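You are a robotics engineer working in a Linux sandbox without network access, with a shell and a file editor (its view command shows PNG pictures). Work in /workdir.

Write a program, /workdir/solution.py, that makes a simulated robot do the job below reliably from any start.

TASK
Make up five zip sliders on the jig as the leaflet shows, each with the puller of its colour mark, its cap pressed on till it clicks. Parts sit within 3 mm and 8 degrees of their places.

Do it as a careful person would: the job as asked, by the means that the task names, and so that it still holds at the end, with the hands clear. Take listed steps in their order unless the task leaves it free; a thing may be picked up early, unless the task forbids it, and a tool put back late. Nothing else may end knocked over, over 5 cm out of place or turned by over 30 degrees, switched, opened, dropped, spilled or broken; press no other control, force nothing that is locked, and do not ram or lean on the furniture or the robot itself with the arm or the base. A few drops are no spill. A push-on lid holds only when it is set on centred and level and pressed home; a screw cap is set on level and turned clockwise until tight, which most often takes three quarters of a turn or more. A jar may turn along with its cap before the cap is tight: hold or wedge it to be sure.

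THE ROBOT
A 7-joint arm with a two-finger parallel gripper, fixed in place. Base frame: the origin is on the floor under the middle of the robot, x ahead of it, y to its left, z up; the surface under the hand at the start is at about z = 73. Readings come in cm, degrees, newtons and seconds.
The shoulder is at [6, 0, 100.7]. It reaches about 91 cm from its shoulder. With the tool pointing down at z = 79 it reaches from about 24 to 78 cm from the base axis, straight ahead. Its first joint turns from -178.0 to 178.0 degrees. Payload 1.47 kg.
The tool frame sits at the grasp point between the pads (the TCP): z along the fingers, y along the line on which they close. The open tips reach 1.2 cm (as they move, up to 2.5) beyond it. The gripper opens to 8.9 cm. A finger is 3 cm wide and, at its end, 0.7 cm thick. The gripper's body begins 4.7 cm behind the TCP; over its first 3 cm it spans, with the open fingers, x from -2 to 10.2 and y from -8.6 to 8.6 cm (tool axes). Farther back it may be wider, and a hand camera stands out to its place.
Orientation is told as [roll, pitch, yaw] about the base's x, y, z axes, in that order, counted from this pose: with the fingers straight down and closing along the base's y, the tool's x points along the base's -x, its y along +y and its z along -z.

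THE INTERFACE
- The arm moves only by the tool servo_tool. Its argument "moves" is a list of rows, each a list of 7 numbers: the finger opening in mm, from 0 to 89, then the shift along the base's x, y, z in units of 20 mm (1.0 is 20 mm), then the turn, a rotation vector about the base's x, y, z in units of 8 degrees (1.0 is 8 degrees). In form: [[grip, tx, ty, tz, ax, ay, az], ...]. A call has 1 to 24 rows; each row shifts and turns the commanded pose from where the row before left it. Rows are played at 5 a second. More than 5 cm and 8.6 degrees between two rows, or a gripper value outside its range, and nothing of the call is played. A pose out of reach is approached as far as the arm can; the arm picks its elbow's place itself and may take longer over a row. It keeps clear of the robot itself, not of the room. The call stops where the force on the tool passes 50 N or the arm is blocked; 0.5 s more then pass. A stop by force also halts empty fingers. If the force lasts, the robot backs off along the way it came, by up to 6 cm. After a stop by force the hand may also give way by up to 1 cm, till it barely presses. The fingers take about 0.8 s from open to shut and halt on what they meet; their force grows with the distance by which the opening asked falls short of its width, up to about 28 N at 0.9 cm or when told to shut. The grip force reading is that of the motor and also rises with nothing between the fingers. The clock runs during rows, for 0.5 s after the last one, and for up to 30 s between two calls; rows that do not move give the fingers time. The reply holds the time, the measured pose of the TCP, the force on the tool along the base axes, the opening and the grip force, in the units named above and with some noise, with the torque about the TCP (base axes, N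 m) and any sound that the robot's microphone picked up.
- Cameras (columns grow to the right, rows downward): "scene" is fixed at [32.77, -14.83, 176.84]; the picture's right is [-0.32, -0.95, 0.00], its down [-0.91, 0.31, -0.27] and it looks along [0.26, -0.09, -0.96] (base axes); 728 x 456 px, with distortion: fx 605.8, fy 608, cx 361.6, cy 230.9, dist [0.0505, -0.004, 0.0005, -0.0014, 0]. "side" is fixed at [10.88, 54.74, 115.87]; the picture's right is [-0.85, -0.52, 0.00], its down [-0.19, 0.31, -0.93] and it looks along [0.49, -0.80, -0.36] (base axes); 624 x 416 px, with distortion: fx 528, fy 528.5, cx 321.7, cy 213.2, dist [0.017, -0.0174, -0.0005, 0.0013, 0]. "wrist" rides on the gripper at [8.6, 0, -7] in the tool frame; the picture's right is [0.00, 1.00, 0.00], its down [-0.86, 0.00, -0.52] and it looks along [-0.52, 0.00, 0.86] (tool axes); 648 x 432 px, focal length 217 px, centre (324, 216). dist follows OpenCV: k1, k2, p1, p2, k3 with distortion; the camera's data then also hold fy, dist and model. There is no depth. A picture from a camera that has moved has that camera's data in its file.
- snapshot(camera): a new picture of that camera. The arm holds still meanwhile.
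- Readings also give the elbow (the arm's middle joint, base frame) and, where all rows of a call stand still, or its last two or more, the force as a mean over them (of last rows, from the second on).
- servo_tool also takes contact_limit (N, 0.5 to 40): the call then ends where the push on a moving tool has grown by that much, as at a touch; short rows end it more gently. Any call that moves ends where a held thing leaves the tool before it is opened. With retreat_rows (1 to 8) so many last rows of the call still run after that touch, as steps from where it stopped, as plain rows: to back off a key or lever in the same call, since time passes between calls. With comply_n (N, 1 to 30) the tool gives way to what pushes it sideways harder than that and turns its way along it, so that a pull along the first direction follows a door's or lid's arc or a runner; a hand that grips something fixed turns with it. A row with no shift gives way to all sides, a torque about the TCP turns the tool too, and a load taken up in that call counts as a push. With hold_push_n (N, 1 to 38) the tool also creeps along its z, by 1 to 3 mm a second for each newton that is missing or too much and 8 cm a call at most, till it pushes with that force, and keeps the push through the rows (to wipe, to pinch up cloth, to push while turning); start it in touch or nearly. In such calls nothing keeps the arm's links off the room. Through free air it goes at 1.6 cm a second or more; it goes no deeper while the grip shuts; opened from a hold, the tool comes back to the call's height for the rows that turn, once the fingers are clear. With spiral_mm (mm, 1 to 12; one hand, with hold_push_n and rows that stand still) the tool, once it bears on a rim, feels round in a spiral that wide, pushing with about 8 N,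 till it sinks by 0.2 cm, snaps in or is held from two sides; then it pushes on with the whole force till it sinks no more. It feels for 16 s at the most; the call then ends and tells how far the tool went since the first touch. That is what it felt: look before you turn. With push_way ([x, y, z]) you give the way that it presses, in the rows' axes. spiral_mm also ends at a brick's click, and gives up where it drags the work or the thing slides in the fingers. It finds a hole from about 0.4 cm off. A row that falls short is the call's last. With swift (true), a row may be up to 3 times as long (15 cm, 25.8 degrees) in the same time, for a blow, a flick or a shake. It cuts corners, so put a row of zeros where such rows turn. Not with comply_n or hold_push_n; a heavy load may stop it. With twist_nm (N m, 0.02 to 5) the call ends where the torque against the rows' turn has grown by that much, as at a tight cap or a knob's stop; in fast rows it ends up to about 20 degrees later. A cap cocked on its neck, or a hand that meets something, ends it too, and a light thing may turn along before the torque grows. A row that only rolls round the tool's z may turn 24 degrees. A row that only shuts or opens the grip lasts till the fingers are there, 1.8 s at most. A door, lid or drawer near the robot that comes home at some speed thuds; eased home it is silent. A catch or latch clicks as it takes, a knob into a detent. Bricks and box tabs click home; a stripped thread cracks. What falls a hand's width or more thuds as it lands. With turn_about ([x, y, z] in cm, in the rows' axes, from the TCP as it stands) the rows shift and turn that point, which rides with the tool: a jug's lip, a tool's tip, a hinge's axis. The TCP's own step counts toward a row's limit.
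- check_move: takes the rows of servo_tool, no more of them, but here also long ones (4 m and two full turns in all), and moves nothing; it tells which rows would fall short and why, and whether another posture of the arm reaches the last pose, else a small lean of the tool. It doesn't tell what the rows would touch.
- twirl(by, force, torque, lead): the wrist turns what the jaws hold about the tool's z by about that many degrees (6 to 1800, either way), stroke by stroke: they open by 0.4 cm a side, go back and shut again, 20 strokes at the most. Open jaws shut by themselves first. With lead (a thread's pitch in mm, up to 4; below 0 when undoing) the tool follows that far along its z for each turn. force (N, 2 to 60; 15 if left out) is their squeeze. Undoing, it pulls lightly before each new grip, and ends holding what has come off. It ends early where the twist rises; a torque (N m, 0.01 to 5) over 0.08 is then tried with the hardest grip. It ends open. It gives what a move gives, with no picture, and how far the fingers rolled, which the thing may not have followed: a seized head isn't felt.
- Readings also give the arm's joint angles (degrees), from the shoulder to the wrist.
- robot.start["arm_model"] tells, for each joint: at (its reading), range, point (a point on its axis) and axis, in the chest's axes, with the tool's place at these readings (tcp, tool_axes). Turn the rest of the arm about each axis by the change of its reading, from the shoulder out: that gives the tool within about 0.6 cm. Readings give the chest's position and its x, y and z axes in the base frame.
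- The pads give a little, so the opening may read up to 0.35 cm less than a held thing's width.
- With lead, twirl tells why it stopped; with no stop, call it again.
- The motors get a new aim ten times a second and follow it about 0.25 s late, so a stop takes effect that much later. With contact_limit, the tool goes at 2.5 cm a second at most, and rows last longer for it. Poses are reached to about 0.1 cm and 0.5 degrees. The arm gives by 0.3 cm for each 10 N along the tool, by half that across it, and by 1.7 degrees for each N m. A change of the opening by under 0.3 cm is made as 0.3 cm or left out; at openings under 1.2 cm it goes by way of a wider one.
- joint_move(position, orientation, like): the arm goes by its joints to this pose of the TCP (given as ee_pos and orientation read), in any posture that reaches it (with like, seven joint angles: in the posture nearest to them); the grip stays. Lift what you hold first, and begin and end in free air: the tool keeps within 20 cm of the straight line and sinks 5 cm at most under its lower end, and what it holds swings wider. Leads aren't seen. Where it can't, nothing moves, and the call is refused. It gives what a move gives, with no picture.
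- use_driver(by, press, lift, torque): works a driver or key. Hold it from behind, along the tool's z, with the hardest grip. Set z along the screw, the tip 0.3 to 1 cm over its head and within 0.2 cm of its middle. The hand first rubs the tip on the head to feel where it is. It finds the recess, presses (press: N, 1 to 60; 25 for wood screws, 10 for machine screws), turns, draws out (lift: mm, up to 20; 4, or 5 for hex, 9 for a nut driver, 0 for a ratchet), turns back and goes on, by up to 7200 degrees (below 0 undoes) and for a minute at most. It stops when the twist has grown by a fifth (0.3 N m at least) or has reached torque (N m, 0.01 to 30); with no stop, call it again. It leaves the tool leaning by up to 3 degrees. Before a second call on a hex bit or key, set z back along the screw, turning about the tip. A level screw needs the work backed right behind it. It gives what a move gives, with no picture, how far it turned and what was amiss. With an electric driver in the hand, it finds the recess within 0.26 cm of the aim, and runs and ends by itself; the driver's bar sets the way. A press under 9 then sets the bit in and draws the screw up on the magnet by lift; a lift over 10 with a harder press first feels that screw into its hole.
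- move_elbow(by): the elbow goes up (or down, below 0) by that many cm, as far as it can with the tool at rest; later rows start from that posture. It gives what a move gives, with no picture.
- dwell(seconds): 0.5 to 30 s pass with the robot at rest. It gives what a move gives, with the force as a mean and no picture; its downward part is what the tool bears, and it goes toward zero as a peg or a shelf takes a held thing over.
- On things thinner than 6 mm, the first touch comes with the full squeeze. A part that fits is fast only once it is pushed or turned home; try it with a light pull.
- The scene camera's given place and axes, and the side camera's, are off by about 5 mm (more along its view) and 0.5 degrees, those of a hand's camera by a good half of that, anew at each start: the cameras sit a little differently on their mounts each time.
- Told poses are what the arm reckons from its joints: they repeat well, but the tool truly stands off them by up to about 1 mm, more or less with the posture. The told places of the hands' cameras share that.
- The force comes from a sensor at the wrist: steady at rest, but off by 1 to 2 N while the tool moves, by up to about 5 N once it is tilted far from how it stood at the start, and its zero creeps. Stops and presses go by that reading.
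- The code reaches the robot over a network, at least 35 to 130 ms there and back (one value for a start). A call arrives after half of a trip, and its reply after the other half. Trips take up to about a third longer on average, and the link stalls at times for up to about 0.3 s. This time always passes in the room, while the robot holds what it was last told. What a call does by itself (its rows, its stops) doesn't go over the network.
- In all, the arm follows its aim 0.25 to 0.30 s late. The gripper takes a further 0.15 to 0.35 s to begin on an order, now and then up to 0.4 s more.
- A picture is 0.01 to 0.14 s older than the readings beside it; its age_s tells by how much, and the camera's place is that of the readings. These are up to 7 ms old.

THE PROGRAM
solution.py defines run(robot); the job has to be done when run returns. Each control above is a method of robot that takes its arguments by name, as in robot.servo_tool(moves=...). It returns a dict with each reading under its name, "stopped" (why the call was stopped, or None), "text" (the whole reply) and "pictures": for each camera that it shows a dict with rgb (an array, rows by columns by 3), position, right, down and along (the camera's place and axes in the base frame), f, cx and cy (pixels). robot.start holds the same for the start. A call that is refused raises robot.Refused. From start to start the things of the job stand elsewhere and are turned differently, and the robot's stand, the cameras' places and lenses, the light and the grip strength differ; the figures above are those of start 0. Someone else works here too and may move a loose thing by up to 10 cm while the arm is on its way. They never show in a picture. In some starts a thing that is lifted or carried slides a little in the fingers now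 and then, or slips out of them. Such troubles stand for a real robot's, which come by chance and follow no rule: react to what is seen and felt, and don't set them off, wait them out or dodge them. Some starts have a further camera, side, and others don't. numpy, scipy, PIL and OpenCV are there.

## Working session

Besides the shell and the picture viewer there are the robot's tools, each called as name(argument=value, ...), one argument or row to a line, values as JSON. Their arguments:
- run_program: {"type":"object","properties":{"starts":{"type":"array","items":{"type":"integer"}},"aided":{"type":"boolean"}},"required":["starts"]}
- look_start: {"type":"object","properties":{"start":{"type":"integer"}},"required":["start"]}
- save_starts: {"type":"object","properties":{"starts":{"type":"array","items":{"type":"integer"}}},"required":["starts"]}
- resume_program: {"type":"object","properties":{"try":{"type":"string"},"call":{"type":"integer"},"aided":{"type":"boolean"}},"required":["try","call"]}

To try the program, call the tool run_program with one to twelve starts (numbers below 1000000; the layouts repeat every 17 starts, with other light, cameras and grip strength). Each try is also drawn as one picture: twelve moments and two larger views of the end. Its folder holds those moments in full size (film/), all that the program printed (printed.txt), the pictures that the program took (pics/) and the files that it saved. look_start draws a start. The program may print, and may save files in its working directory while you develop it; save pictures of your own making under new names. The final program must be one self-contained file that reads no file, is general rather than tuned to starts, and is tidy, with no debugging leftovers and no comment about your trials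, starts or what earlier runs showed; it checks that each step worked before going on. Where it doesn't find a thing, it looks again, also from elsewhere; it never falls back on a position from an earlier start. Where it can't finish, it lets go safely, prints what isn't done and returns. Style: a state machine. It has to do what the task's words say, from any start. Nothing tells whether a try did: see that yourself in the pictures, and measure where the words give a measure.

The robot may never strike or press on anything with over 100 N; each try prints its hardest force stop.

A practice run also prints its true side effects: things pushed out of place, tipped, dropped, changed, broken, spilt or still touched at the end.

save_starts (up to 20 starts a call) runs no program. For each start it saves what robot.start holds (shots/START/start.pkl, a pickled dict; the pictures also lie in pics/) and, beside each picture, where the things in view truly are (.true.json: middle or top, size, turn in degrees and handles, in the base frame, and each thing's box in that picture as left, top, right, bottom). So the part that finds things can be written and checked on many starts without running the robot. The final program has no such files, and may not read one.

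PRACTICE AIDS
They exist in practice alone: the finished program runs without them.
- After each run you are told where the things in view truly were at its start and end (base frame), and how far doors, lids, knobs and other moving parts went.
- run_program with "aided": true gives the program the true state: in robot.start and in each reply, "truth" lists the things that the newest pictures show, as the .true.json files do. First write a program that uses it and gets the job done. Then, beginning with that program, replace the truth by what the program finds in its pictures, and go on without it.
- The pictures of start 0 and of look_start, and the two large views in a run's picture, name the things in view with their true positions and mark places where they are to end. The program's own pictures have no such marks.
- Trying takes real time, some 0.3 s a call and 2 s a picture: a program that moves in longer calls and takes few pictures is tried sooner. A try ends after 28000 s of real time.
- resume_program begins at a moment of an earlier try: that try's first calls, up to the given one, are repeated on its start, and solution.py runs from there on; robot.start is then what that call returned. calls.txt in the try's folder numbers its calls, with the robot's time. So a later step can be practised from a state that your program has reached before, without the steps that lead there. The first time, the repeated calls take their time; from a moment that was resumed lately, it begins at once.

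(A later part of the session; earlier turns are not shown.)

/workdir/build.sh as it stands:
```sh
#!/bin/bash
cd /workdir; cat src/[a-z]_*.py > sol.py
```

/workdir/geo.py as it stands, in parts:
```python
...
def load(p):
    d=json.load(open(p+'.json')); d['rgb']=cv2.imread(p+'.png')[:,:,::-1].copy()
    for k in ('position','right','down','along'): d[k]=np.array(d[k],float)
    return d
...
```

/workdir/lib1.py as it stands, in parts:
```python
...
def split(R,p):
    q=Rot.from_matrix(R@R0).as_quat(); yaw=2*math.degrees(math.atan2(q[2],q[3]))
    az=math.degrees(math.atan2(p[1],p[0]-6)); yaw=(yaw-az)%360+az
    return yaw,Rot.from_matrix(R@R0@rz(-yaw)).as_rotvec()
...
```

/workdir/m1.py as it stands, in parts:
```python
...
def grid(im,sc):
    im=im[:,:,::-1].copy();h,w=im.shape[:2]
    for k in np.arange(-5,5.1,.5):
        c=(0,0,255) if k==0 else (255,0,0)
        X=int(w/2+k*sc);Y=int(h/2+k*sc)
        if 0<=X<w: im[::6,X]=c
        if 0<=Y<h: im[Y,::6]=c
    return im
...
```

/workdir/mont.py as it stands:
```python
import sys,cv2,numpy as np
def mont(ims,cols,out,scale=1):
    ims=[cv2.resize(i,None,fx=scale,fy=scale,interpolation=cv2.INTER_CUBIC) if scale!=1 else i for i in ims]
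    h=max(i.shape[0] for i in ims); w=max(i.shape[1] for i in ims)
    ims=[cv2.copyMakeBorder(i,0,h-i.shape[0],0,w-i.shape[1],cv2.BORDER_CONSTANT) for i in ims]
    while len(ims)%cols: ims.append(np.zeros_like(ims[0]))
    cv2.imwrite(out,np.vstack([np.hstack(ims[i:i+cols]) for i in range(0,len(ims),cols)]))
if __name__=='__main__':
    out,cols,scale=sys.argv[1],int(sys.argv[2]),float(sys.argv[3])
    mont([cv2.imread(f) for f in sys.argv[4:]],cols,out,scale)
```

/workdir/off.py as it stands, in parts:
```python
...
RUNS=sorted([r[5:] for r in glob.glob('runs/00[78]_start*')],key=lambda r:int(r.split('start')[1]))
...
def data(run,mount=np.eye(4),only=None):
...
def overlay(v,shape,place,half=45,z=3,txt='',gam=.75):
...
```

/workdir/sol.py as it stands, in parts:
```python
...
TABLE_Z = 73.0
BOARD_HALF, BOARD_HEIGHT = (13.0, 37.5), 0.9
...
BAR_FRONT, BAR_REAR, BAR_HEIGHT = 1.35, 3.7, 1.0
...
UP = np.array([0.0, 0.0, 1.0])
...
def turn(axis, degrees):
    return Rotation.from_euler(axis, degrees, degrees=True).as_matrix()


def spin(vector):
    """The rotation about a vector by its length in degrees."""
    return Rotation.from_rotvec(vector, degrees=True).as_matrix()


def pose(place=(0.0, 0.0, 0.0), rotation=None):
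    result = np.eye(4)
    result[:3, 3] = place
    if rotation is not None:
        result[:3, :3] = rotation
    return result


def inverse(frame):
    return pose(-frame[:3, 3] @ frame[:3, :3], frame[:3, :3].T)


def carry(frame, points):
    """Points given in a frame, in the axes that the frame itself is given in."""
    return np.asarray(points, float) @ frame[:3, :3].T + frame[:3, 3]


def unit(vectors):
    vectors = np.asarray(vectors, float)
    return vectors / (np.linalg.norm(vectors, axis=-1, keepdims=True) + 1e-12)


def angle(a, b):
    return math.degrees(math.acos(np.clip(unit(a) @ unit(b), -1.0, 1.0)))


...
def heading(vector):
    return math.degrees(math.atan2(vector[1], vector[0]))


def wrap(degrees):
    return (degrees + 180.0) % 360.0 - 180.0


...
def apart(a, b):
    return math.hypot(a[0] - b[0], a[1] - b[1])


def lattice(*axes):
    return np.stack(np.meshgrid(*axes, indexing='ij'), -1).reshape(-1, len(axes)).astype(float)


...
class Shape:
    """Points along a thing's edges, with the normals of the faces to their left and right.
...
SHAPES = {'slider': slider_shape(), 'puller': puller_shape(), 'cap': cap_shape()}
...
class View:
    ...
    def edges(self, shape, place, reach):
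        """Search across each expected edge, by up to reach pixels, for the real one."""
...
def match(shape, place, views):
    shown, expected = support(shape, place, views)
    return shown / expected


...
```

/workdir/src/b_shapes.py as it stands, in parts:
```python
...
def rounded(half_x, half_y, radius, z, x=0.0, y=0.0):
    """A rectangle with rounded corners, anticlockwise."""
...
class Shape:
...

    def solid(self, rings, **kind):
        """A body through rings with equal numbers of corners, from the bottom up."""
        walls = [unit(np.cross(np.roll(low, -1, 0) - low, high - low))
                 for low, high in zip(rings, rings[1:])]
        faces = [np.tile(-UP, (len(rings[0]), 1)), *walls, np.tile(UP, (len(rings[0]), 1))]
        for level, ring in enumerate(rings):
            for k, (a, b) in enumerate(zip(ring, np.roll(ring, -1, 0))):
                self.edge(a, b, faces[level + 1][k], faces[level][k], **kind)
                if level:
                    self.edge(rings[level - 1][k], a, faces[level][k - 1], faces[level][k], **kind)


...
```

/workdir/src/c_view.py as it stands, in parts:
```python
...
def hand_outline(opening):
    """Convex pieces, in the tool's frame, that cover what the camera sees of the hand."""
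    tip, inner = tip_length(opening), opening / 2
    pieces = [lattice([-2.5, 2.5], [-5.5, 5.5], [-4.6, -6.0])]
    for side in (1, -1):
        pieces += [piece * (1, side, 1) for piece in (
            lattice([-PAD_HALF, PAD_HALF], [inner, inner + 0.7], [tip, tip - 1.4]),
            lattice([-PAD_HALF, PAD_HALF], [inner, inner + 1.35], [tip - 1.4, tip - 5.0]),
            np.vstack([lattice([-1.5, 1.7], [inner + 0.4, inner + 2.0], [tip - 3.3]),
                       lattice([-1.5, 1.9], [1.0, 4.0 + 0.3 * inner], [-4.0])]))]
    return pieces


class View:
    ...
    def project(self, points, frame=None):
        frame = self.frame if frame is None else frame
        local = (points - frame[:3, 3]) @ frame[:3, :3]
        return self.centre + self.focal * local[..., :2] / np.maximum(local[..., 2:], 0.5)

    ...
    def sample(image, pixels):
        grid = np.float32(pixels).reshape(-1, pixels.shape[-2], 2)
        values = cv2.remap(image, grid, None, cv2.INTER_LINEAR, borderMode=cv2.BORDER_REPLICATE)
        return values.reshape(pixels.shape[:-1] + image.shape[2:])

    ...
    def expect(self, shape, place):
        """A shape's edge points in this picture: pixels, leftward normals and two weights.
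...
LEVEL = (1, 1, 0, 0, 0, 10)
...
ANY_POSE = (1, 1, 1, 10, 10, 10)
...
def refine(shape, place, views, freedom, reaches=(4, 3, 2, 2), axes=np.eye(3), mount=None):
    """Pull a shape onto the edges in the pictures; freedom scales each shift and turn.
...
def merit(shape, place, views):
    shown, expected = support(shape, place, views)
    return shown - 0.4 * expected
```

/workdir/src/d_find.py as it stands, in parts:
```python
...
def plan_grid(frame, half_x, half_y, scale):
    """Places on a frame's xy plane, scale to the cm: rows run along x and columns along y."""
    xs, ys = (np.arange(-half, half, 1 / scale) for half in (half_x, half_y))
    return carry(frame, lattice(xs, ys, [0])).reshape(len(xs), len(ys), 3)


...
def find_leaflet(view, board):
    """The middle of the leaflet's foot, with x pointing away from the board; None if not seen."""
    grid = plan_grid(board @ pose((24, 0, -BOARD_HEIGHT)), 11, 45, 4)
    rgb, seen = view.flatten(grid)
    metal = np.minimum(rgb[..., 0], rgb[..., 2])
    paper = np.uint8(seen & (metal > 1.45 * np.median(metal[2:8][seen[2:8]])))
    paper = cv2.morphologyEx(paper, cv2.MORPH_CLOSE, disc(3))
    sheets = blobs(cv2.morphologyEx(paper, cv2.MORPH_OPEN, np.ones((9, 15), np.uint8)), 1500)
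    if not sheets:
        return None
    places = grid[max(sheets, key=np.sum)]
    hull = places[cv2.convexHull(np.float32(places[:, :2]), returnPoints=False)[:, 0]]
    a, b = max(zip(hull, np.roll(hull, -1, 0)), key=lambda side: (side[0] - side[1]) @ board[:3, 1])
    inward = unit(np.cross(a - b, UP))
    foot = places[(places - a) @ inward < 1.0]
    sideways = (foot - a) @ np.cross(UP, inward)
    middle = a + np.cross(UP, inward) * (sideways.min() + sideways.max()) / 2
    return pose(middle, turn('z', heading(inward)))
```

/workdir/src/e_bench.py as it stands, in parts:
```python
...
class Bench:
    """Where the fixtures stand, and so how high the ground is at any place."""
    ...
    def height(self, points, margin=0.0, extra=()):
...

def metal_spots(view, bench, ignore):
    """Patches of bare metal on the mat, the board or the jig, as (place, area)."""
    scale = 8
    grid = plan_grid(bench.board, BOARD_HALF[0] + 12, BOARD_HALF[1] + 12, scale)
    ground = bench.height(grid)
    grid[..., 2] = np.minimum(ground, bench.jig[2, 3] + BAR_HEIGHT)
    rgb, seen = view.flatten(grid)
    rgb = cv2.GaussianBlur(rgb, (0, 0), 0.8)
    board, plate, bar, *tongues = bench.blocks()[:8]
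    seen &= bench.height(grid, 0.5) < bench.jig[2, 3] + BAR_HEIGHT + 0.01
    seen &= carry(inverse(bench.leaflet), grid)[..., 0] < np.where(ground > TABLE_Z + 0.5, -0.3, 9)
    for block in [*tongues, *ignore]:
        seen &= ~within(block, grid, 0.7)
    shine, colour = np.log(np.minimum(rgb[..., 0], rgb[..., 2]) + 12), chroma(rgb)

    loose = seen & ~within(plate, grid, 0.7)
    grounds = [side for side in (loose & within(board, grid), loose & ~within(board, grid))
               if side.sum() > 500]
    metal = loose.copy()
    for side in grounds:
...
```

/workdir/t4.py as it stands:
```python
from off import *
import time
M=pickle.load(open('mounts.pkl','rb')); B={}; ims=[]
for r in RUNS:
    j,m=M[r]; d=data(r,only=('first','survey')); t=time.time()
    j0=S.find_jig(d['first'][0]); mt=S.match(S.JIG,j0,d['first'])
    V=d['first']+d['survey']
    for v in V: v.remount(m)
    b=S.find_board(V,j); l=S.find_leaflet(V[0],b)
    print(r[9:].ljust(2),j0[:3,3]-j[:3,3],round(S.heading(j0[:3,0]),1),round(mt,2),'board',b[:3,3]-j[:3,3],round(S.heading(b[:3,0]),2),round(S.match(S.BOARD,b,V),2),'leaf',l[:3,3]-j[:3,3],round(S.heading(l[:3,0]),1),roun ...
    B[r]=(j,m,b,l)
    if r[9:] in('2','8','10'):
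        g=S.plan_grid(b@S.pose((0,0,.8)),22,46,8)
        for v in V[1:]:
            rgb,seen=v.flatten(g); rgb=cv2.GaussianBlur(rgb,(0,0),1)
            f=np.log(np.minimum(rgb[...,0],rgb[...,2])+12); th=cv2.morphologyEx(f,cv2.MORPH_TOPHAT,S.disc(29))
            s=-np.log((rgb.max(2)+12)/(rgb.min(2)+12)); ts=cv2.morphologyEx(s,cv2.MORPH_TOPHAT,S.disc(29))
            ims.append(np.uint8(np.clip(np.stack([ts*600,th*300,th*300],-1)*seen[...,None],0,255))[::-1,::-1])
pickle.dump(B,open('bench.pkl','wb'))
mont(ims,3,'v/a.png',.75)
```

```bash
cd /workdir && python - <<'E'
import re
p='src/d_find.py'; s=open(p).read()
a=s.index("    places = grid[max(sheets"); 
s=s[:a]+'''    sheet = max(sheets, key=np.sum)
    columns = np.flatnonzero(sheet.any(0))
    front = grid[sheet.argmax(0)[columns], columns, :2]
    front = front[abs((front - np.median(front, 0)) @ board[:2, 0]) < 2.5]
    dx, dy, x, y = cv2.fitLine(np.float32(front), cv2.DIST_L1, 0, 0.01, 0.01).ravel()
    inward = np.array([dy, -dx]) * np.sign(np.array([dy, -dx]) @ board[:2, 0])
    return pose((x, y, grid[0, 0, 2]), turn('z', heading(inward)))


'''
open(p,'w').write(s)
p='src/c_view.py'; s=open(p).read()
s=s.replace("lattice([-2.5, 2.5], [-5.5, 5.5], [-4.6, -6.0])","lattice([-2.5, 2.5], [-5.5, 5.5], [-4.3, -6.0])")
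open(p,'w').write(s)
p='src/e_bench.py'; s=open(p).read()
s=s.replace('''def metal_spots(view, bench, ignore):''','''def metal_spots(view, bench, region, ignore):''')
s=s.replace("grid = plan_grid(bench.board, BOARD_HALF[0] + 12, BOARD_HALF[1] + 12, scale)\n    ground = bench.height(grid)\n    grid[..., 2] = np.minimum(ground, bench.jig[2, 3] + BAR_HEIGHT)","grid = plan_grid(*region, scale)\n    grid[..., 2] = np.minimum(bench.height(grid), bench.jig[2, 3] + BAR_HEIGHT)")
s=s.replace('''    seen &= bench.height(grid, 0.5) < bench.jig[2, 3] + BAR_HEIGHT + 0.01
    seen &= carry(inverse(bench.leaflet), grid)[..., 0] < np.where(ground > TABLE_Z + 0.5, -0.3, 9)
''','''    behind, beside, _ = np.moveaxis(carry(inverse(bench.leaflet), grid), -1, 0)
    seen &= (behind < -0.5) | (abs(beside) > 25 + 1.5 * behind)
''')
s+='''LYING = {'upright': np.eye(3), 'on its side': turn('x', 90), 'upturned': turn('x', 180),
         'on end': turn('y', 90)}
WAYS_TO_LIE = {'slider': {'upright': 360},
               'cap': {'upright': 180, 'on its side': 360, 'upturned': 180, 'on end': 360}}


def resting(kind, rotation, middle, ground):
    """The pose of a part with its middle over a place and its lowest point on the ground."""
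    points = SHAPES[kind].points @ rotation.T
    return pose((*(middle[:2] - (points.min(0) + points.max(0))[:2] / 2), ground - points[:, 2].min()),
                rotation)


def locate_metal(kind, near, views, bench):
    """The pose of a slider or cap near a place, flat or leaning, and how well it fits."""
    shape = SHAPES[kind]
    ring = np.array([turn('z', a)[:, 0] for a in range(0, 360, 15)])
    ground = np.minimum(bench.height(near + 1.9 * ring), bench.jig[2, 3] + BAR_HEIGHT)
    levels = np.unique(ground.round(2))
    stances = [(np.eye(3), level, LEVEL) for level in levels]
    if len(levels) > 1:
        hinge = unit(np.cross((ground - ground.mean()) @ ring, UP))
        stances += [(spin(hinge * tilt), levels[0], ANY_POSE) for tilt in (16, 30, 44)]
    slopes = []
    for view in views:
        shine = cv2.GaussianBlur(np.log(view.metal + 12), (0, 0), 1.6)
        slope = np.stack(np.gradient(shine)[::-1], -1)
        slopes.append(slope / (np.linalg.norm(slope, axis=2, keepdims=True) + 0.05))
    shifts = lattice(*[np.arange(-0.6, 0.61, 0.15)] * 2, [0])
    moves = [view.project(near + shifts) - view.project(near) for view in views]

    fits = []
    for lying, span in WAYS_TO_LIE[kind].items():
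        for lean, level, freedom in stances:
            guesses = []
            for yaw in range(0, span, 12):
                guess = resting(kind, lean @ turn('z', yaw) @ LYING[lying], near, level)
                score = np.zeros(len(shifts))
                for view, slope, move in zip(views, slopes, moves):
                    pixels, normals, shiny, _ = view.expect(shape, guess)
                    lit = abs(shiny) > 0.02
                    if lit.any():
                        found = view.sample(slope, pixels[lit] + move[:, None])
                        score += (found * normals[lit]).sum(2) @ shiny[lit] - 0.2 * abs(shiny).sum()
                guesses.append((score.max(), pose(shifts[score.argmax()]) @ guess))
            guesses.sort(key=lambda guess: -guess[0])
            fits += [(score, guess, freedom, lying) for score, guess in guesses[:2]]
    least = 0.6 * max(fit[0] for fit in fits)
    fits = [(refine(shape, guess, views, freedom), freedom, lying)
            for score, guess, freedom, lying in fits if score >= least]
    return sorted([(merit(shape, place, views), place, freedom == LEVEL, lying)
                   for place, freedom, lying in fits], key=lambda fit: -fit[0])


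'''
open(p,'w').write(s)
E
./build.sh; python t4.py | cut -c1-3,60-; cat > t6.py <<'E'
from off import *
import time,sys
B=pickle.load(open('bench.pkl','rb')); res=[]
for r in RUNS:
    j,m,b,l=B[r]; d=data(r,m,only=('part',)); bench=S.Bench(j,b,l)
    for i,(tr,V) in enumerate(d['parts']):
        kind=tr['name'].split()[-1]; t=time.time(); c=np.array(tr['centre'])
        sp=[x for v in V for x in S.metal_spots(v,bench,(S.pose(c),6,6),[]) if S.apart(x[0],c)<2.5]
        if not sp: print(r,i,'none'); continue
        near=np.average([x[0] for x in sp],0,[x[1] for x in sp])
        F=S.locate_metal(kind,near,V,bench)
        res.append((r,i,tr,near,F,time.time()-t))
pickle.dump(res,open('fits.pkl','wb'))
E
time python t6.py; cat > t7.py <<'E'
from off import *
res=pickle.load(open('fits.pkl','rb')); E={}
for r,i,tr,near,F,t in res:
    kind=tr['name'].split()[-1]; me,P,flat,ly=F[0]
    c=S.carry(P,[0,0,.9 if kind=='slider' else .45]); tilt=S.angle(P[:3,2],S.UP)
    dy=S.wrap(S.heading(P[:3,0])-tr['yaw']+90); 
    if kind=='cap': dy=(dy+90)%180-90
    e=c-tr['centre']; others={}
    for f in F[1:]:
        if (f[2],f[3])!=(flat,ly): others.setdefault(f[3][-4:]+('F' if f[2] else 'T'),round(float(f[0]),1))
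    if tr['tilt']==0: E.setdefault(kind,[]).append([*e,dy,me,S.apart(near,c)])
    if tr['tilt'] or not flat or abs(e).max()>.2 or abs(dy)>4 or ly!='upright' or (others and me-max(others.values())<.35): print(r[9:].ljust(2),i,kind,'T',tr['tilt'],'|',round(tilt),ly,'F' if flat else 'T',e,round(dy,1),'m %.1f'%me,dict(list(others.items())[:3]),'%.1fs'%t)
for k,v in E.items(): print(k,len(v),np.median(v,0),np.std(v,0),np.min(v,0),np.max(v,0))
E
python t7.py
```

```text
1  .09 0.88 leaf [18.39  1.9  -1.7 ] -2.7 0.4
2  -0.02 0.92 leaf [ 18.86 -20.05  -1.7 ] 2.3 0.38
3  -0.03 0.91 leaf [18.44 -8.35 -1.7 ] 1.8 0.4
4  0.03 0.91 leaf [18.73  6.97 -1.7 ] -1.6 0.39
6  5 0.88 leaf [18.35  1.99 -1.7 ] -0.4 0.42
7  -0.03 0.86 leaf [18.19  6.72 -1.7 ] -0.0 0.4
8  0.04 0.89 leaf [17.44 -1.56 -1.7 ] 0.0 0.39
9  .03 0.89 leaf [18.74  1.26 -1.7 ] 2.1 0.4
10 0.02 0.88 leaf [17.45 -5.87 -1.7 ] 2.7 0.39
11 08 0.87 leaf [17.44  4.55 -1.7 ] -0.8 0.38
12 .09 0.84 leaf [18.32  8.48 -1.7 ] 3.0 0.39
13 11 0.9 leaf [17.96 -0.42 -1.7 ] -0.6 0.39
14 2 0.91 leaf [17.92  0.17 -1.7 ] 0.0 0.38
15 .03 0.88 leaf [17.97 12.38 -1.7 ] -3.5 0.39
16  0.92 leaf [17.31  7.76 -1.7 ] 4.5 0.4
007_start2 6 none
008_start7 4 none
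1  0 cap T 0 | 180 upturned F [-0.01  0.11  0.14] -0.4 m 1.7 {'sideF': 1.4, 'ightF': 1.2} 0.3s
1  1 cap T 0 | 90 on its side F [0.09 0.11 0.17] -0.5 m 2.0 {'rnedF': 1.9, 'ightF': 1.2} 0.1s
1  2 cap T 0 | 180 upturned F [-0.01  0.12  0.14] 0.5 m 2.1 {'sideF': 1.8, 'ightF': 1.4, 'rnedT': 0.7} 0.3s
1  3 cap T 0 | 180 upturned F [0.01 0.1  0.14] 0.6 m 2.4 {'sideF': 1.4, 'ightF': 1.2} 0.1s
1  4 slider T 27 | 26 upright T [-0.05  0.12  0.13] -178.7 m 6.2 {} 0.2s
1  5 slider T 0 | 0 upright F [-0.03  0.09  0.09] -179.6 m 6.2 {} 0.1s
1  6 slider T 0 | 0 upright F [-0.02  0.08  0.09] -179.8 m 5.7 {} 0.1s
1  7 cap T 0 | 180 upturned F [-0.    0.09  0.14] 0.4 m 1.7 {'sideF': 1.7, 'ightF': 1.1} 0.1s
1  8 slider T 0 | 0 upright F [-0.    0.09  0.09] -179.8 m 6.1 {} 0.1s
1  9 slider T 29 | 28 upright T [0.03 0.06 0.08] 175.1 m 4.5 {'ightF': 0.2} 0.2s
2  0 cap T 0 | 180 upturned F [ 0.   -0.02  0.11] -0.5 m 2.2 {'sideF': 1.6, 'ightF': 1.3, 'sideT': 1.2} 0.3s
2  1 cap T 46 | 142 upturned T [-0.12 -0.13 -0.02] 20.1 m 1.1 {'ightT': 1.1, 'sideT': 0.6, 'ightF': 0.2} 0.4s
2  2 slider T 0 | 0 upright F [-0.01 -0.03  0.06] 180.0 m 5.6 {} 0.1s
2  3 slider T 0 | 0 upright F [-0.02 -0.    0.06] 179.7 m 6.5 {} 0.1s
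2  4 slider T 0 | 0 upright F [ 0.   -0.02  0.06] -179.4 m 6.3 {} 0.1s
2  5 slider T 0 | 0 upright F [ 0.   -0.01  0.06] -179.9 m 6.9 {} 0.1s
2  7 cap T 0 | 90 on its side F [0.06 0.06 0.14] -0.9 m 2.5 {'rnedF': 2.0, 'ightF': 1.5} 0.1s
2  8 cap T 90 | 79 on its side T [-0.08 -0.07  0.19] 0.5 m 3.5 {'sideF': 3.0, 'ightT': 2.8, 'ightF': 1.9} 0.3s
2  9 slider T 31 | 30 upright T [ 0.04 -0.07  0.13] 171.6 m 4.4 {'ightF': 0.5} 0.2s
3  0 cap T 0 | 180 upturned F [ 0.03 -0.04  0.06] -0.6 m 1.7 {'sideF': 1.6, 'ightF': 1.2} 0.1s
3  1 cap T 180 | 180 upturned F [ 0.04 -0.02  0.06] -2.2 m 2.3 {} 0.1s
3  2 slider T 0 | 0 upright F [ 0.05 -0.01  0.01] 179.7 m 5.8 {} 0.2s
3  3 cap T 0 | 0 upright F [ 0.04 -0.11  0.06] -0.2 m 1.5 {'sideF': 1.5, 'rnedF': 1.0} 0.1s
3  4 cap T 0 | 180 upturned F [ 0.06 -0.01  0.06] -1.3 m 1.9 {'ightF': 1.4, 'sideF': 1.4} 0.1s
3  5 slider T 17 | 17 upright T [-0.   -0.06  0.04] -178.6 m 7.0 {'ightF': 1.6} 0.2s
3  6 cap T 0 | 0 upright F [ 0.06 -0.1   0.06] -0.4 m 1.9 {'sideF': 1.9, 'rnedF': 1.3} 0.1s
3  7 slider T 18 | 18 upright T [ 0.01 -0.07  0.01] -176.9 m 6.8 {'ightF': 0.9} 0.2s
3  8 slider T 24 | 23 upright T [ 0.11 -0.03  0.  ] 177.2 m 5.5 {'ightF': 0.8} 0.2s
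3  9 slider T 0 | 0 upright F [ 0.03 -0.02  0.01] 179.7 m 6.2 {} 0.2s
4  0 cap T 0 | 90 on its side F [0.04 0.07 0.11] -0.2 m 1.8 {'ightF': 1.4, 'rnedF': 1.3} 0.4s
4  1 cap T 0 | 90 on its side F [0.04 0.05 0.11] -0.2 m 1.8 {'ightF': 1.6, 'rnedF': 0.9} 0.3s
4  2 cap T 0 | 90 on its side F [ 0.04 -0.03  0.11] -0.3 m 1.7 {'rnedF': 1.7, 'ightF': 1.2} 0.1s
4  3 cap T 0 | 90 on its side F [ 0.03 -0.05  0.11] 0.1 m 2.1 {'rnedF': 1.5, 'ightF': 1.4} 0.1s
4  4 slider T 0 | 0 upright F [0.01 0.01 0.03] -179.7 m 6.8 {} 0.1s
4  5 slider T 0 | 0 upright F [-0.    0.01  0.03] 179.4 m 5.7 {} 0.1s
4  6 cap T 0 | 71 on its side T [-0.09  0.12  0.19] 0.2 m 2.9 {'rnedT': 2.3, 'sideF': 2.2, 'rnedF': 1.9} 0.4s
4  7 slider T 0 | 0 upright F [0.   0.01 0.03] 180.0 m 6.5 {} 0.1s
4  8 slider T 27 | 25 upright T [-0.01  0.02  0.02] -177.3 m 5.0 {} 0.2s
4  9 slider T 18 | 18 upright T [-0.02  0.01  0.09] 179.5 m 6.3 {} 0.2s
6  0 cap T 0 | 90 on its side F [0.1  0.04 0.14] -0.9 m 2.0 {'ightF': 1.7, 'rnedF': 1.2, 'sideT': 0.6} 0.4s
6  1 cap T 0 | 90 on its side F [ 0.08 -0.    0.14] -0.4 m 2.5 {'ightF': 1.4, 'rnedF': 1.3} 0.1s
6  2 slider T 26 | 24 upright T [ 0.02 -0.01  0.1 ] -177.5 m 6.1 {} 0.2s
6  3 cap T 0 | 90 on its side F [0.08 0.06 0.14] 0.7 m 1.6 {'ightF': 1.3, 'rnedF': 1.2} 0.4s
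6  4 cap T 0 | 90 on its side F [0.09 0.11 0.14] -0.3 m 2.0 {'rnedF': 1.6, 'ightF': 1.0} 0.1s
6  5 cap T 0 | 180 upturned F [0.02 0.04 0.11] -1.0 m 1.7 {'sideF': 1.6, 'ightF': 1.2} 0.1s
6  6 slider T 0 | 0 upright F [0.02 0.07 0.06] 180.0 m 6.2 {} 0.1s
6  7 slider T 0 | 0 upright F [0.01 0.07 0.06] -179.6 m 6.7 {} 0.2s
6  8 slider T 0 | 0 upright F [0.03 0.06 0.06] 179.9 m 6.1 {} 0.2s
6  9 slider T 27 | 26 upright T [ 0.08 -0.    0.12] -176.1 m 5.5 {} 0.2s
7  0 cap T 0 | 180 upturned F [ 0.04 -0.02  0.11] -0.3 m 2.2 {'sideF': 0.8, 'ightF': 0.6} 0.1s
7  1 cap T 0 | 76 on its side T [ 0.06 -0.12  0.29] -0.1 m 2.8 {'rnedT': 2.6, 'rnedF': 2.5, 'sideF': 1.6} 0.4s
7  2 cap T 0 | 180 upturned F [ 0.05 -0.01  0.11] -0.0 m 1.6 {'sideF': 1.2, 'ightF': 1.1} 0.4s
7  3 slider T 0 | 0 upright F [0.05 0.01 0.06] -179.8 m 5.1 {} 0.2s
7  5 cap T 0 | 180 upturned F [0.09 0.   0.11] -0.2 m 2.0 {'sideF': 1.1, 'ightF': 0.7} 0.1s
7  6 slider T 0 | 0 upright F [ 0.04 -0.    0.06] 179.7 m 5.6 {} 0.2s
7  7 slider T 33 | 31 upright T [0.12 0.04 0.05] 177.7 m 3.7 {} 0.2s
7  8 cap T 0 | 90 on its side F [ 0.07 -0.05  0.14] -0.4 m 2.1 {'rnedF': 1.5, 'ightF': 1.4} 0.1s
7  9 slider T 0 | 0 upright F [ 0.06 -0.    0.06] 179.3 m 5.5 {} 0.2s
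8  0 cap T 180 | 180 upturned F [ 0.05 -0.05  0.1 ] 0.9 m 2.8 {'rnedT': 2.5} 0.4s
8  1 cap T 0 | 90 on its side F [0.12 0.04 0.13] 0.3 m 2.2 {'rnedF': 1.6, 'ightF': 1.5} 0.1s
8  2 cap T 32 | 75 on its side T [ 0.05 -0.13  0.27] 1.4 m 2.1 {'rnedT': 2.0, 'ightT': 0.2, 'ightF': 0.0} 0.4s
8  3 slider T 0 | 1 upright T [0.02 0.05 0.05] -179.7 m 6.5 {'ightF': 6.4} 0.2s
8  4 slider T 0 | 0 upright F [0.01 0.06 0.05] 179.4 m 6.6 {} 0.2s
8  5 slider T 0 | 0 upright F [0.02 0.01 0.05] 179.8 m 6.0 {} 0.1s
8  6 cap T 0 | 180 upturned F [0.03 0.02 0.1 ] 0.5 m 2.6 {'sideF': 1.8, 'ightF': 1.2} 0.1s
8  7 cap T 0 | 90 on its side F [0.06 0.1  0.13] -0.5 m 2.1 {'rnedF': 2.1, 'rnedT': 1.5, 'ightF': 1.5} 0.4s
8  8 slider T 26 | 25 upright T [0.08 0.03 0.11] -175.0 m 5.9 {} 0.2s
8  9 slider T 0 | 0 upright F [0.01 0.   0.05] -179.6 m 6.6 {} 0.2s
9  0 cap T 24 | 67 on its side T [-0.07  0.06  0.09] 5.0 m 2.3 {'rnedT': 1.9, 'ightT': 1.1, 'ightF': 1.0} 0.4s
9  1 cap T 0 | 90 on its side F [0.06 0.08 0.08] 0.1 m 2.1 {'rnedF': 1.6, 'ightF': 1.3} 0.1s
9  2 slider T 0 | 0 upright F [0.   0.01 0.  ] 179.8 m 6.1 {} 0.1s
9  3 cap T 0 | 180 upturned F [-0.02  0.01  0.05] 0.2 m 1.7 {'sideF': 1.5, 'ightF': 1.0} 0.1s
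9  4 slider T 31 | 29 upright T [-0.04  0.01 -0.03] -177.6 m 6.3 {} 0.2s
9  5 cap T 0 | 180 upturned F [0.02 0.02 0.05] -0.8 m 2.3 {'sideF': 2.1, 'ightF': 1.3} 0.4s
9  6 cap T 0 | 180 upturned F [-0.01  0.    0.05] -0.3 m 2.1 {'sideF': 1.3, 'ightF': 1.2} 0.1s
9  7 slider T 0 | 0 upright F [-0.01 -0.    0.  ] 179.8 m 6.6 {} 0.2s
9  8 slider T 0 | 0 upright F [0.   0.01 0.  ] 179.6 m 6.2 {} 0.1s
9  9 slider T 29 | 28 upright T [ 0.02 -0.01  0.08] 177.9 m 5.0 {} 0.2s
10 0 cap T 0 | 180 upturned F [-0.04  0.02  0.07] 0.1 m 2.0 {'sideF': 1.9, 'ightF': 1.3, 'rnedT': 0.9} 0.4s
10 1 cap T 0 | 167 upturned T [-0.12 -0.05 -0.01] -0.8 m 2.1 {'rnedF': 1.9, 'sideF': 1.7, 'ightF': 1.2} 0.4s
10 2 cap T 38 | 83 on its side T [ 0.03 -0.06  0.2 ] 5.9 m 1.6 {'ightT': 1.2, 'rnedT': 1.2, 'sideF': 0.5} 0.5s
10 3 slider T 0 | 0 upright F [-0.04  0.04  0.02] 179.8 m 6.3 {} 0.1s
10 4 cap T 0 | 180 upturned F [-0.03  0.01  0.07] 0.0 m 2.3 {'sideF': 2.1, 'ightF': 1.4} 0.1s
10 5 slider T 0 | 0 upright F [-0.04  0.02  0.02] -179.9 m 6.0 {} 0.1s
10 6 cap T 0 | 174 upturned T [-0.03  0.04  0.01] -0.4 m 2.6 {'rnedF': 2.3, 'sideF': 1.6, 'ightF': 1.1} 0.4s
10 7 slider T 23 | 21 upright T [0.02 0.01 0.02] 175.4 m 5.9 {'ightF': 0.5} 0.2s
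10 8 slider T 0 | 0 upright F [-0.06  0.01  0.02] 179.6 m 6.7 {} 0.2s
10 9 slider T 33 | 32 upright T [0.03 0.   0.01] 177.2 m 3.7 {'ightF': 1.8} 0.2s
11 0 cap T 0 | 96 on its side T [ 0.05 -0.08  0.07] 2.0 m 1.8 {'rnedT': 1.8, 'sideF': 1.7, 'rnedF': 1.6} 0.4s
11 1 cap T 0 | 90 on its side F [ 0.07 -0.04  0.17] -1.6 m 1.2 {'rnedF': 1.2, 'ightF': 1.0} 0.1s
11 2 slider T 29 | 27 upright T [ 0.03 -0.12  0.19] -178.1 m 4.7 {} 0.2s
11 3 slider T 0 | 0 upright F [ 0.08 -0.14  0.09] 179.7 m 5.2 {} 0.1s
11 4 cap T 0 | 90 on its side F [-0.   -0.17  0.17] -0.3 m 1.5 {'rnedF': 1.1, 'ightF': 1.0} 0.1s
11 5 cap T 0 | 0 upright F [ 0.12 -0.18  0.14] 0.3 m 1.6 {'sideF': 1.5, 'rnedF': 1.1} 0.1s
11 6 slider T 0 | 0 upright F [ 0.08 -0.1   0.09] 179.7 m 5.9 {} 0.1s
11 7 cap T 0 | 90 on its side F [ 0.12 -0.01  0.17] -0.6 m 1.5 {'ightF': 1.3, 'rnedF': 1.1} 0.1s
11 8 slider T 21 | 20 upright T [ 0.08 -0.06  0.09] -176.6 m 5.4 {} 0.2s
11 9 slider T 26 | 25 upright T [ 0.14 -0.08  0.15] -174.1 m 5.1 {} 0.2s
12 0 cap T 0 | 90 on its side F [0.1  0.14 0.13] -0.9 m 1.2 {'rnedF': 1.1, 'ightF': 0.8} 0.1s
12 1 cap T 0 | 180 upturned F [0.03 0.08 0.1 ] 0.3 m 2.1 {'sideF': 1.5, 'ightF': 0.5} 0.1s
12 2 slider T 0 | 0 upright F [0.03 0.11 0.05] 179.6 m 5.6 {} 0.1s
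12 3 slider T 21 | 19 upright T [0.07 0.09 0.06] -176.5 m 5.2 {} 0.2s
12 4 cap T 0 | 90 on its side F [-0.01  0.02  0.13] -0.3 m 1.6 {'rnedF': 1.5, 'ightF': 1.3} 0.1s
12 5 cap T 0 | 180 upturned F [0.05 0.08 0.1 ] -0.2 m 2.0 {'sideF': 1.3, 'ightF': 1.0} 0.1s
12 6 cap T 0 | 180 upturned F [0.03 0.08 0.1 ] -0.3 m 1.8 {'sideF': 1.4, 'ightF': 1.0} 0.1s
12 7 slider T 20 | 18 upright T [0.04 0.07 0.12] 177.2 m 5.6 {} 0.2s
12 8 slider T 0 | 0 upright F [0.03 0.07 0.05] 179.8 m 5.4 {} 0.2s
12 9 slider T 0 | 0 upright F [0.07 0.05 0.05] -179.9 m 5.3 {} 0.2s
13 0 cap T 0 | 180 upturned F [0.02 0.05 0.1 ] 0.7 m 2.2 {'sideF': 1.7, 'ightF': 1.4} 0.1s
13 1 cap T 30 | 76 on its side T [ 0.02 -0.09  0.22] 0.5 m 2.3 {'rnedT': 1.8, 'ightT': 1.2, 'rnedF': -0.6} 0.4s
13 2 cap T 0 | 90 on its side F [0.06 0.12 0.13] 0.0 m 2.4 {'rnedT': 2.3, 'rnedF': 2.0, 'ightF': 1.4} 0.4s
13 3 slider T 18 | 17 upright T [-0.05  0.07  0.03] 178.4 m 6.5 {'ightF': 1.7} 0.2s
13 4 cap T 0 | 180 upturned F [-0.01  0.05  0.1 ] 0.6 m 1.8 {'sideF': 1.8, 'ightF': 1.4} 0.1s
13 5 slider T 0 | 0 upright F [-0.    0.05  0.05] -179.9 m 6.5 {} 0.1s
13 6 slider T 28 | 27 upright T [-0.03 -0.02  0.12] -174.6 m 6.4 {} 0.2s
13 7 cap T 36 | 29 upright T [ 0.03 -0.07  0.22] -12.0 m 1.3 {'sideT': 1.1, 'rnedT': 0.8, 'ightF': 0.7} 0.5s
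13 8 slider T 20 | 19 upright T [0.03 0.02 0.05] 178.1 m 5.3 {} 0.2s
13 9 slider T 22 | 22 upright T [0.03 0.02 0.11] -176.1 m 6.1 {'ightF': 1.9} 0.2s
14 0 cap T 25 | 65 on its side T [-0.06  0.1   0.21] 5.0 m 2.6 {'ightT': 1.7, 'rnedT': 1.5, 'sideF': 1.1} 0.4s
14 1 cap T 0 | 180 upturned F [-0.03 -0.    0.09] -0.5 m 2.0 {'sideF': 1.5, 'ightF': 1.1} 0.1s
14 2 slider T 0 | 0 upright F [-0.04 -0.    0.04] -179.6 m 5.9 {} 0.2s
14 3 slider T 0 | 0 upright F [-0.05  0.    0.04] 179.5 m 5.6 {} 0.2s
14 4 slider T 0 | 0 upright F [-0.05 -0.    0.04] -179.6 m 5.3 {} 0.1s
14 5 slider T 0 | 0 upright F [-0.04 -0.    0.04] 179.6 m 5.8 {} 0.1s
14 6 cap T 0 | 90 on its side F [-0.15  0.    0.12] -0.2 m 1.5 {'rnedF': 1.5, 'ightF': 1.3, 'rnedT': 1.2} 0.3s
14 7 slider T 18 | 16 upright T [-0.07 -0.01  0.12] 177.8 m 6.4 {} 0.2s
14 8 cap T 0 | 69 on its side T [-0.09 -0.14  0.29] 0.0 m 3.2 {'sideF': 2.1, 'rnedF': 2.0, 'rnedT': 1.9} 0.4s
14 9 cap T 0 | 90 on its side F [ 0.03 -0.01  0.12] -0.4 m 1.7 {'ightF': 1.6, 'rnedF': 1.1} 0.3s
15 0 cap T 0 | 90 on its side F [0.1  0.02 0.16] 0.3 m 1.5 {'rnedF': 1.1, 'ightF': 0.9} 0.1s
15 1 cap T 0 | 180 upturned F [0.09 0.07 0.13] -0.2 m 2.3 {'sideF': 1.8, 'ightF': 1.0} 0.1s
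15 2 cap T 0 | 90 on its side F [0.14 0.14 0.16] 0.1 m 2.2 {'rnedF': 2.0, 'ightF': 1.1} 0.1s
15 3 slider T 0 | 0 upright F [0.06 0.07 0.08] 180.0 m 5.4 {} 0.1s
15 4 cap T 180 | 180 upturned F [0.06 0.06 0.13] -0.6 m 2.1 {} 0.1s
15 5 slider T 0 | 0 upright F [0.04 0.09 0.08] 179.6 m 6.0 {} 0.1s
15 6 slider T 36 | 33 upright T [0.09 0.04 0.08] -176.7 m 4.4 {'ightF': 0.4} 0.2s
15 7 slider T 27 | 26 upright T [0.1  0.1  0.16] -173.2 m 4.8 {'ightF': 0.6} 0.2s
15 8 cap T 0 | 180 upturned F [0.06 0.06 0.13] 0.4 m 2.3 {'sideF': 1.4, 'ightF': 1.2} 0.3s
15 9 slider T 0 | 0 upright F [0.09 0.04 0.08] 179.6 m 5.6 {} 0.2s
16 0 cap T 0 | 180 upturned F [ 0.03 -0.02  0.1 ] 0.4 m 2.0 {'sideF': 1.7, 'ightF': 1.5} 0.3s
16 1 slider T 0 | 0 upright F [ 0.04 -0.01  0.05] 179.7 m 5.9 {} 0.1s
16 2 cap T 0 | 90 on its side F [ 0.11 -0.03  0.13] -0.3 m 2.1 {'ightF': 1.7, 'rnedF': 1.2} 0.1s
16 3 slider T 0 | 0 upright F [0.05 0.   0.05] -179.4 m 6.4 {} 0.2s
16 4 cap T 0 | 180 upturned F [ 0.05 -0.02  0.1 ] 0.2 m 2.2 {'sideF': 1.6, 'ightF': 1.2} 0.1s
16 5 slider T 0 | 0 upright F [ 0.05 -0.01  0.05] -180.0 m 6.1 {} 0.1s
16 6 cap T 180 | 180 upturned F [ 0.03 -0.03  0.1 ] -0.7 m 2.3 {} 0.3s
16 7 slider T 0 | 0 upright F [ 0.04 -0.02  0.05] -179.8 m 6.4 {} 0.1s
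16 8 cap T 0 | 90 on its side F [0.07 0.05 0.13] -0.4 m 2.0 {'rnedF': 1.8, 'ightF': 1.4} 0.4s
16 9 slider T 0 | 0 upright F [ 0.03 -0.    0.05] 179.2 m 6.8 {} 0.1s
cap 62 [ 0.04  0.02  0.12 -0.23  2.04  0.08] [0.06 0.07 0.05 0.55 0.38 0.05] [-0.15 -0.18 -0.01 -1.63  1.18  0.01] [0.14 0.14 0.29 2.04 3.24 0.2 ]
slider 46 [  0.01   0.01   0.05 179.55   6.09   0.09] [  0.04   0.05   0.02 175.4    0.47   0.07] [  -0.06   -0.14    0.   -179.98    5.14    0.01] [  0.09   0.11   0.09 179.99   6.91   0.22]
real	0m29.544s
user	0m28.994s
sys	0m0.576s
```

```bash
cd /workdir && cat > t8.py <<'E'
from off import *
B=pickle.load(open('bench.pkl','rb')); res=pickle.load(open('fits.pkl','rb')); ims=[]
want=[('007_start1',2),('007_start1',3),('008_start9',1),('008_start14',1),('007_start2',8),('008_start9',2)]
for r,i,tr,near,F,t in res:
    if (r,i) not in want: continue
    j,m,b,l=B[r]; V=data(r,m,only=('part',))['parts'][i][1]; kind=tr['name'].split()[-1]
    P=[f for f in F if f[2] and f[3]==('upright' if not tr['tilt'] else 'on its side')][0][1]
    ims+=[overlay(v,S.SHAPES[kind],P,half=34 if kind=='cap' else 45,z=4 if kind=='cap' else 3) for v in V]
    ims+=[overlay(v,S.Shape(1),P,half=34 if kind=='cap' else 45,z=4 if kind=='cap' else 3,gam=1) if 0 else cv2.resize(cv2.getRectSubPix(np.uint8(v.rgb[:,:,::-1]),(69,69),tuple(map(float,np.int32(v.project(P[:3,3]+P[:3,2]*.6))))),None,fx=4,fy=4,interpolation=cv2.INTER_CUBIC) for v in V]
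mont(ims,6,'v/a.png')
E
python t8.py
```

```text
(no output)
```

View /workdir/v/a.png

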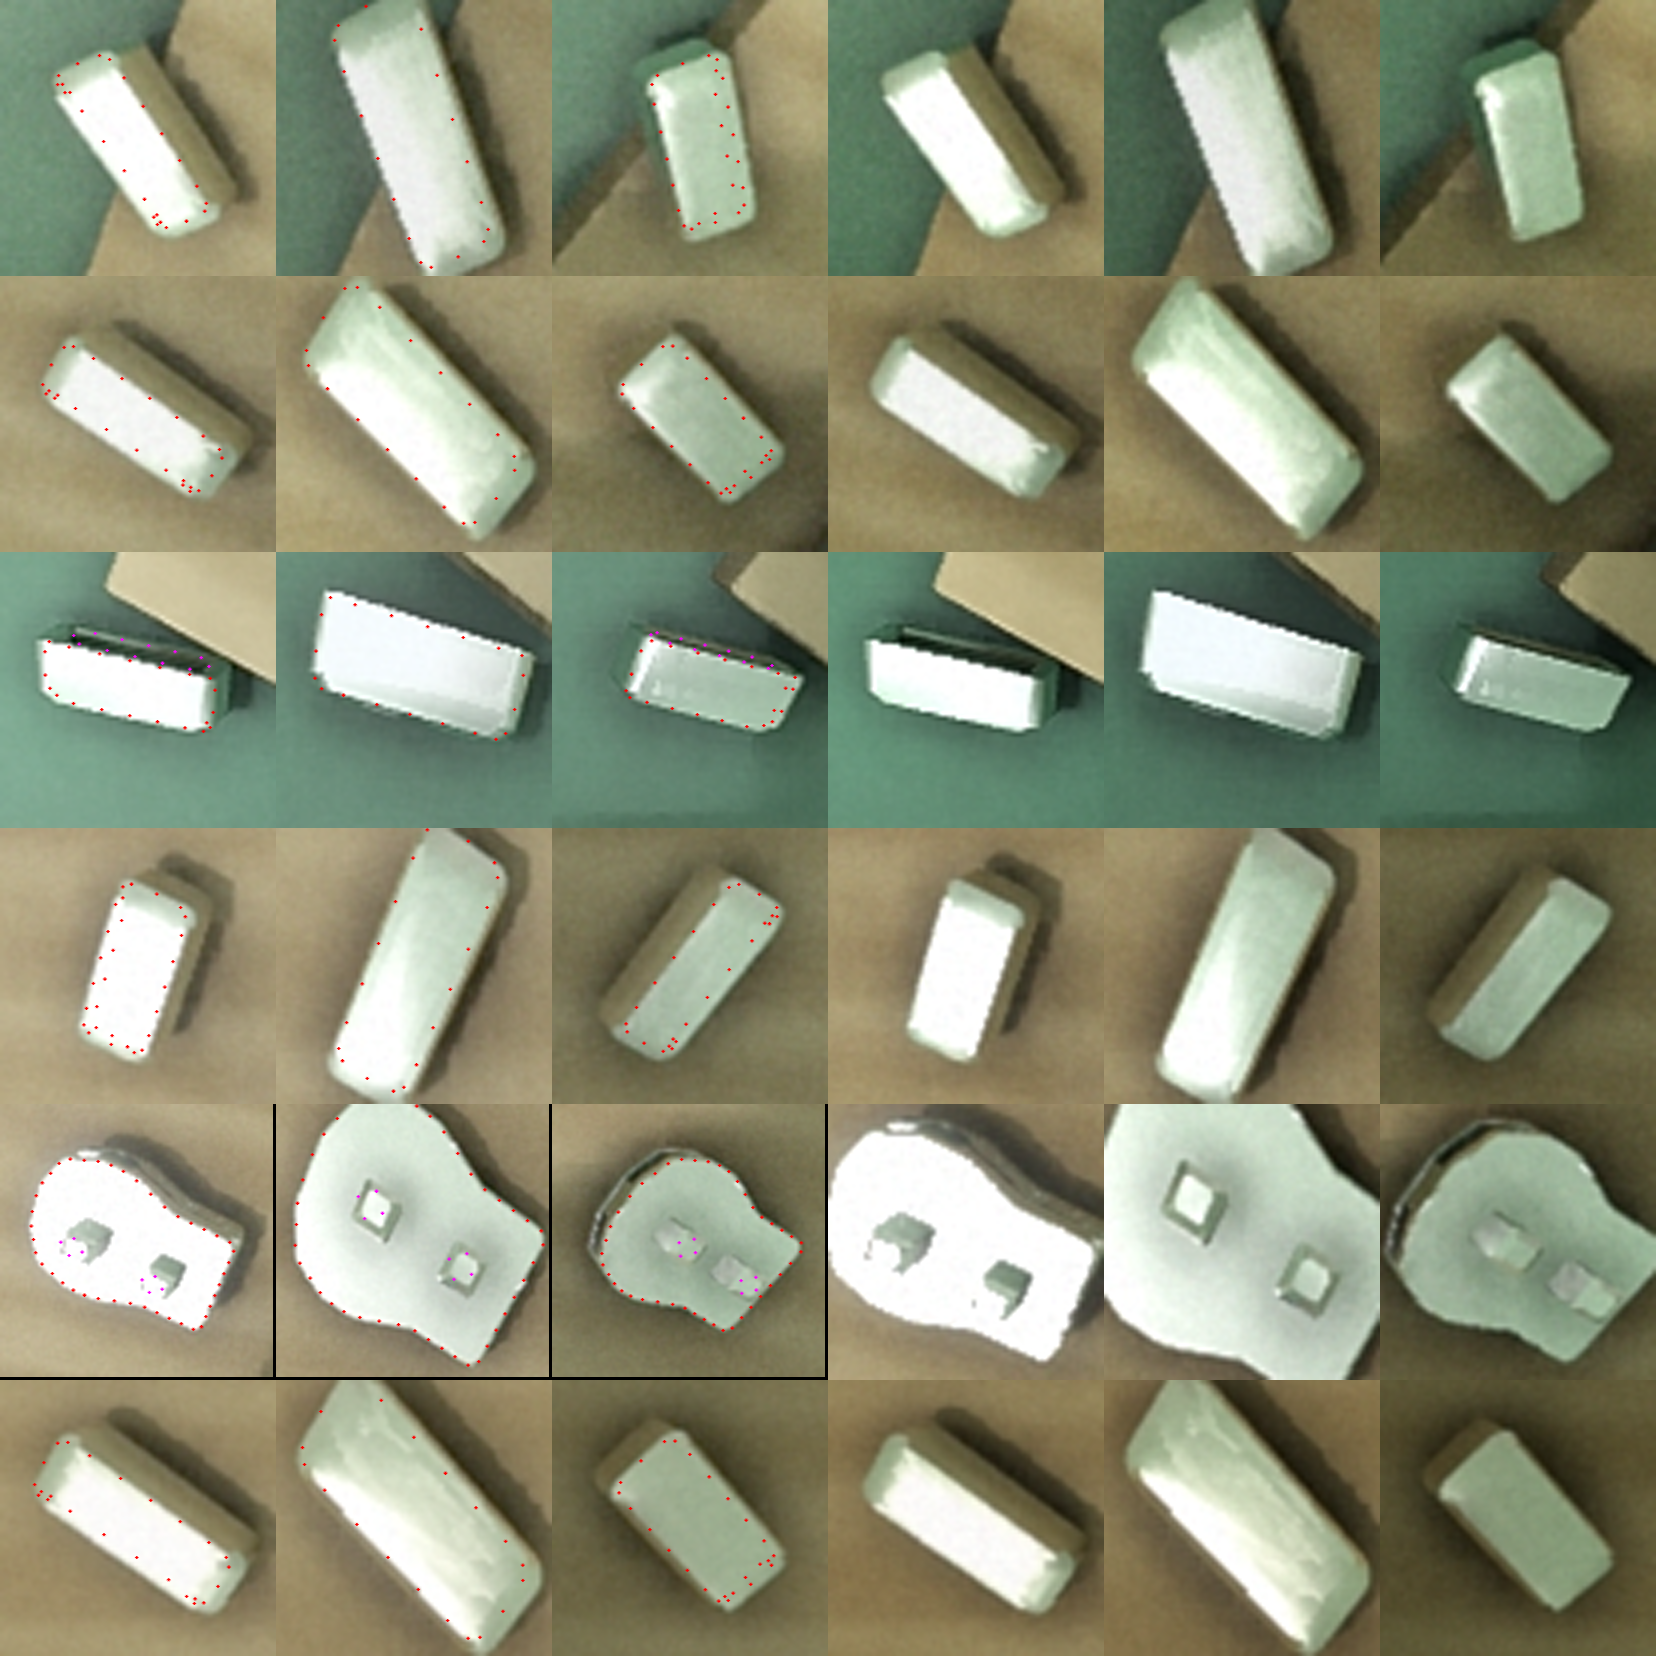

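```bash
cd /workdir && python - <<'E'
p='src/b_shapes.py'; s=open(p).read()
s=s.replace('''    def solid(self, rings, **kind):
        """A body through rings with equal numbers of corners, from the bottom up."""
        walls = [unit(np.cross(np.roll(low, -1, 0) - low, high - low))
                 for low, high in zip(rings, rings[1:])]
''','''    def solid(self, rings, dome=0.0, **kind):
        """A body through rings of equally many corners, bottom up; dome rounds its top walls."""
        walls = [unit(np.cross(np.roll(low, -1, 0) - low, high - low))
                 for low, high in zip(rings, rings[1:])]
        walls[-1] = unit(walls[-1] + dome * UP)
''')
open(p,'w').write(s)
E
./build.sh; cat > t9.py <<'E'
from off import *
B=pickle.load(open('bench.pkl','rb')); res=pickle.load(open('fits.pkl','rb'))
def crop(v,P):
    u=np.int32(v.project(P[:3,3]))-70; u=np.maximum(u,0); sl=np.s_[u[1]:u[1]+140,u[0]:u[0]+140]
    v.rgb=v.rgb[sl].copy(); v.metal=v.metal[sl].copy(); v.clear=v.clear[sl].copy(); v.centre=v.centre-u; return v
D=[];last=None
for r,i,tr,near,F,t in res:
    if r!=last: j,m,b,l=B[r]; d=data(r,m,only=('part',)); last=r
    D.append((r,i,tr,near,F,[crop(v,F[0][1]) for v in d['parts'][i][1]]))
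pickle.dump(D,open('crops.pkl','wb'))
E
python t9.py; cat > t10.py <<'E'
from off import *
from scipy.optimize import minimize
D=pickle.load(open('crops.pkl','rb'))
def cap(q):
    x,y,r,z1,ix,iy,z2,dome=q; sh=S.Shape(.4)
    sh.solid([S.rounded(x,y,r,0),S.rounded(x,y,r,z1),S.rounded(x-ix,y-iy,r*.7,z2)],dome=dome,shiny=1.); return sh
C=[]
for r,i,tr,near,F,V in D:
    if 'cap' in tr['name'] and tr['tilt']==0:
        f=[f for f in F if f[2] and f[3]=='upright']
        if f and abs(f[0][1][2,3]+.45-tr['centre'][2])<.3: C.append([f[0][1],V])
q=np.array([1.2,.48,.2,.7,.12,.1,.88,1.5]); st=np.array([.03,.02,.04,.04,.04,.03,.03,.5])
def val(q): sh=cap(q); return np.mean([S.match(sh,P,V) for P,V in C])
for it in range(4):
    sh=cap(q)
    for c in C: c[0]=S.refine(sh,c[0],c[1],S.LEVEL,(3,2))
    b=val(q)
    for k in range(8):
        for s in(1,-1):
            while True:
                q2=q.copy(); q2[k]+=s*st[k]*(1 if it<2 else .5)
                if q2[k]<.02 or q2[7]>5: break
                v=val(q2)
                if v<=b+1e-4: break
                q,b=q2,v
    print(q.round(3).tolist(),round(b,3))
# slider outline residuals
sh=S.SHAPES['slider']; acc=np.zeros((len(sh.points),2))
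for r,i,tr,near,F,V in D:
    if 'zip' in tr['name'] and tr['tilt']==0:
        v=V[1]; e=v.edges(sh,F[0][1],2); k=e.strength>.7; acc[e.index[k],0]+=e.shift[k]*11/217*np.sign(v.expect(sh,F[0][1])[2][e.index[k]]); acc[e.index[k],1]+=1
print([(round(float(p[0]),2),round(float(p[1]),2),round(float(-a[0]/a[1]),2)) for p,a in zip(sh.points,acc) if a[1]>20 and p[1]>-.01 and abs(p[2]-1)<.01])
E
time python t10.py
```

```text
[1.23, 0.48, 0.2, 0.82, 0.12, 0.1, 0.88, 1.5] 0.754
[1.2, 0.46, 0.12, 0.86, 0.12, 0.1, 0.88, 1.5] 0.829
[1.2, 0.46, 0.12, 0.88, 0.12, 0.1, 0.88, 1.5] 0.841
[1.2, 0.46, 0.12, 0.88, 0.12, 0.1, 0.88, 1.5] 0.842
[(1.49, 0.95, -0.02), (1.26, 0.95, 0.01), (1.03, 0.95, 0.01), (0.8, 0.95, 0.01), (0.57, 0.95, 0.01), (0.32, 1.0, 0.03), (0.05, 1.09, 0.03), (-0.22, 1.19, 0.03), (-0.45, 1.24, 0.01), (-0.65, 1.24, 0.01), (-0.85, 1.2, 0.03), (-1.05, 1.11, 0.03), (-1.25, 1.02, 0.02), (-1.39, 0.86, 0.01), (-1.47, 0.64, 0.02), (-1.56, 0.41, 0.03), (-1.6, 0.15, -0.02), (1.6, 0.12, -0.0), (1.6, 0.36, -0.0), (1.6, 0.59, -0.0), (1.6, 0.83, -0.02)]
real	0m5.089s
user	0m5.077s
sys	0m0.117s
```

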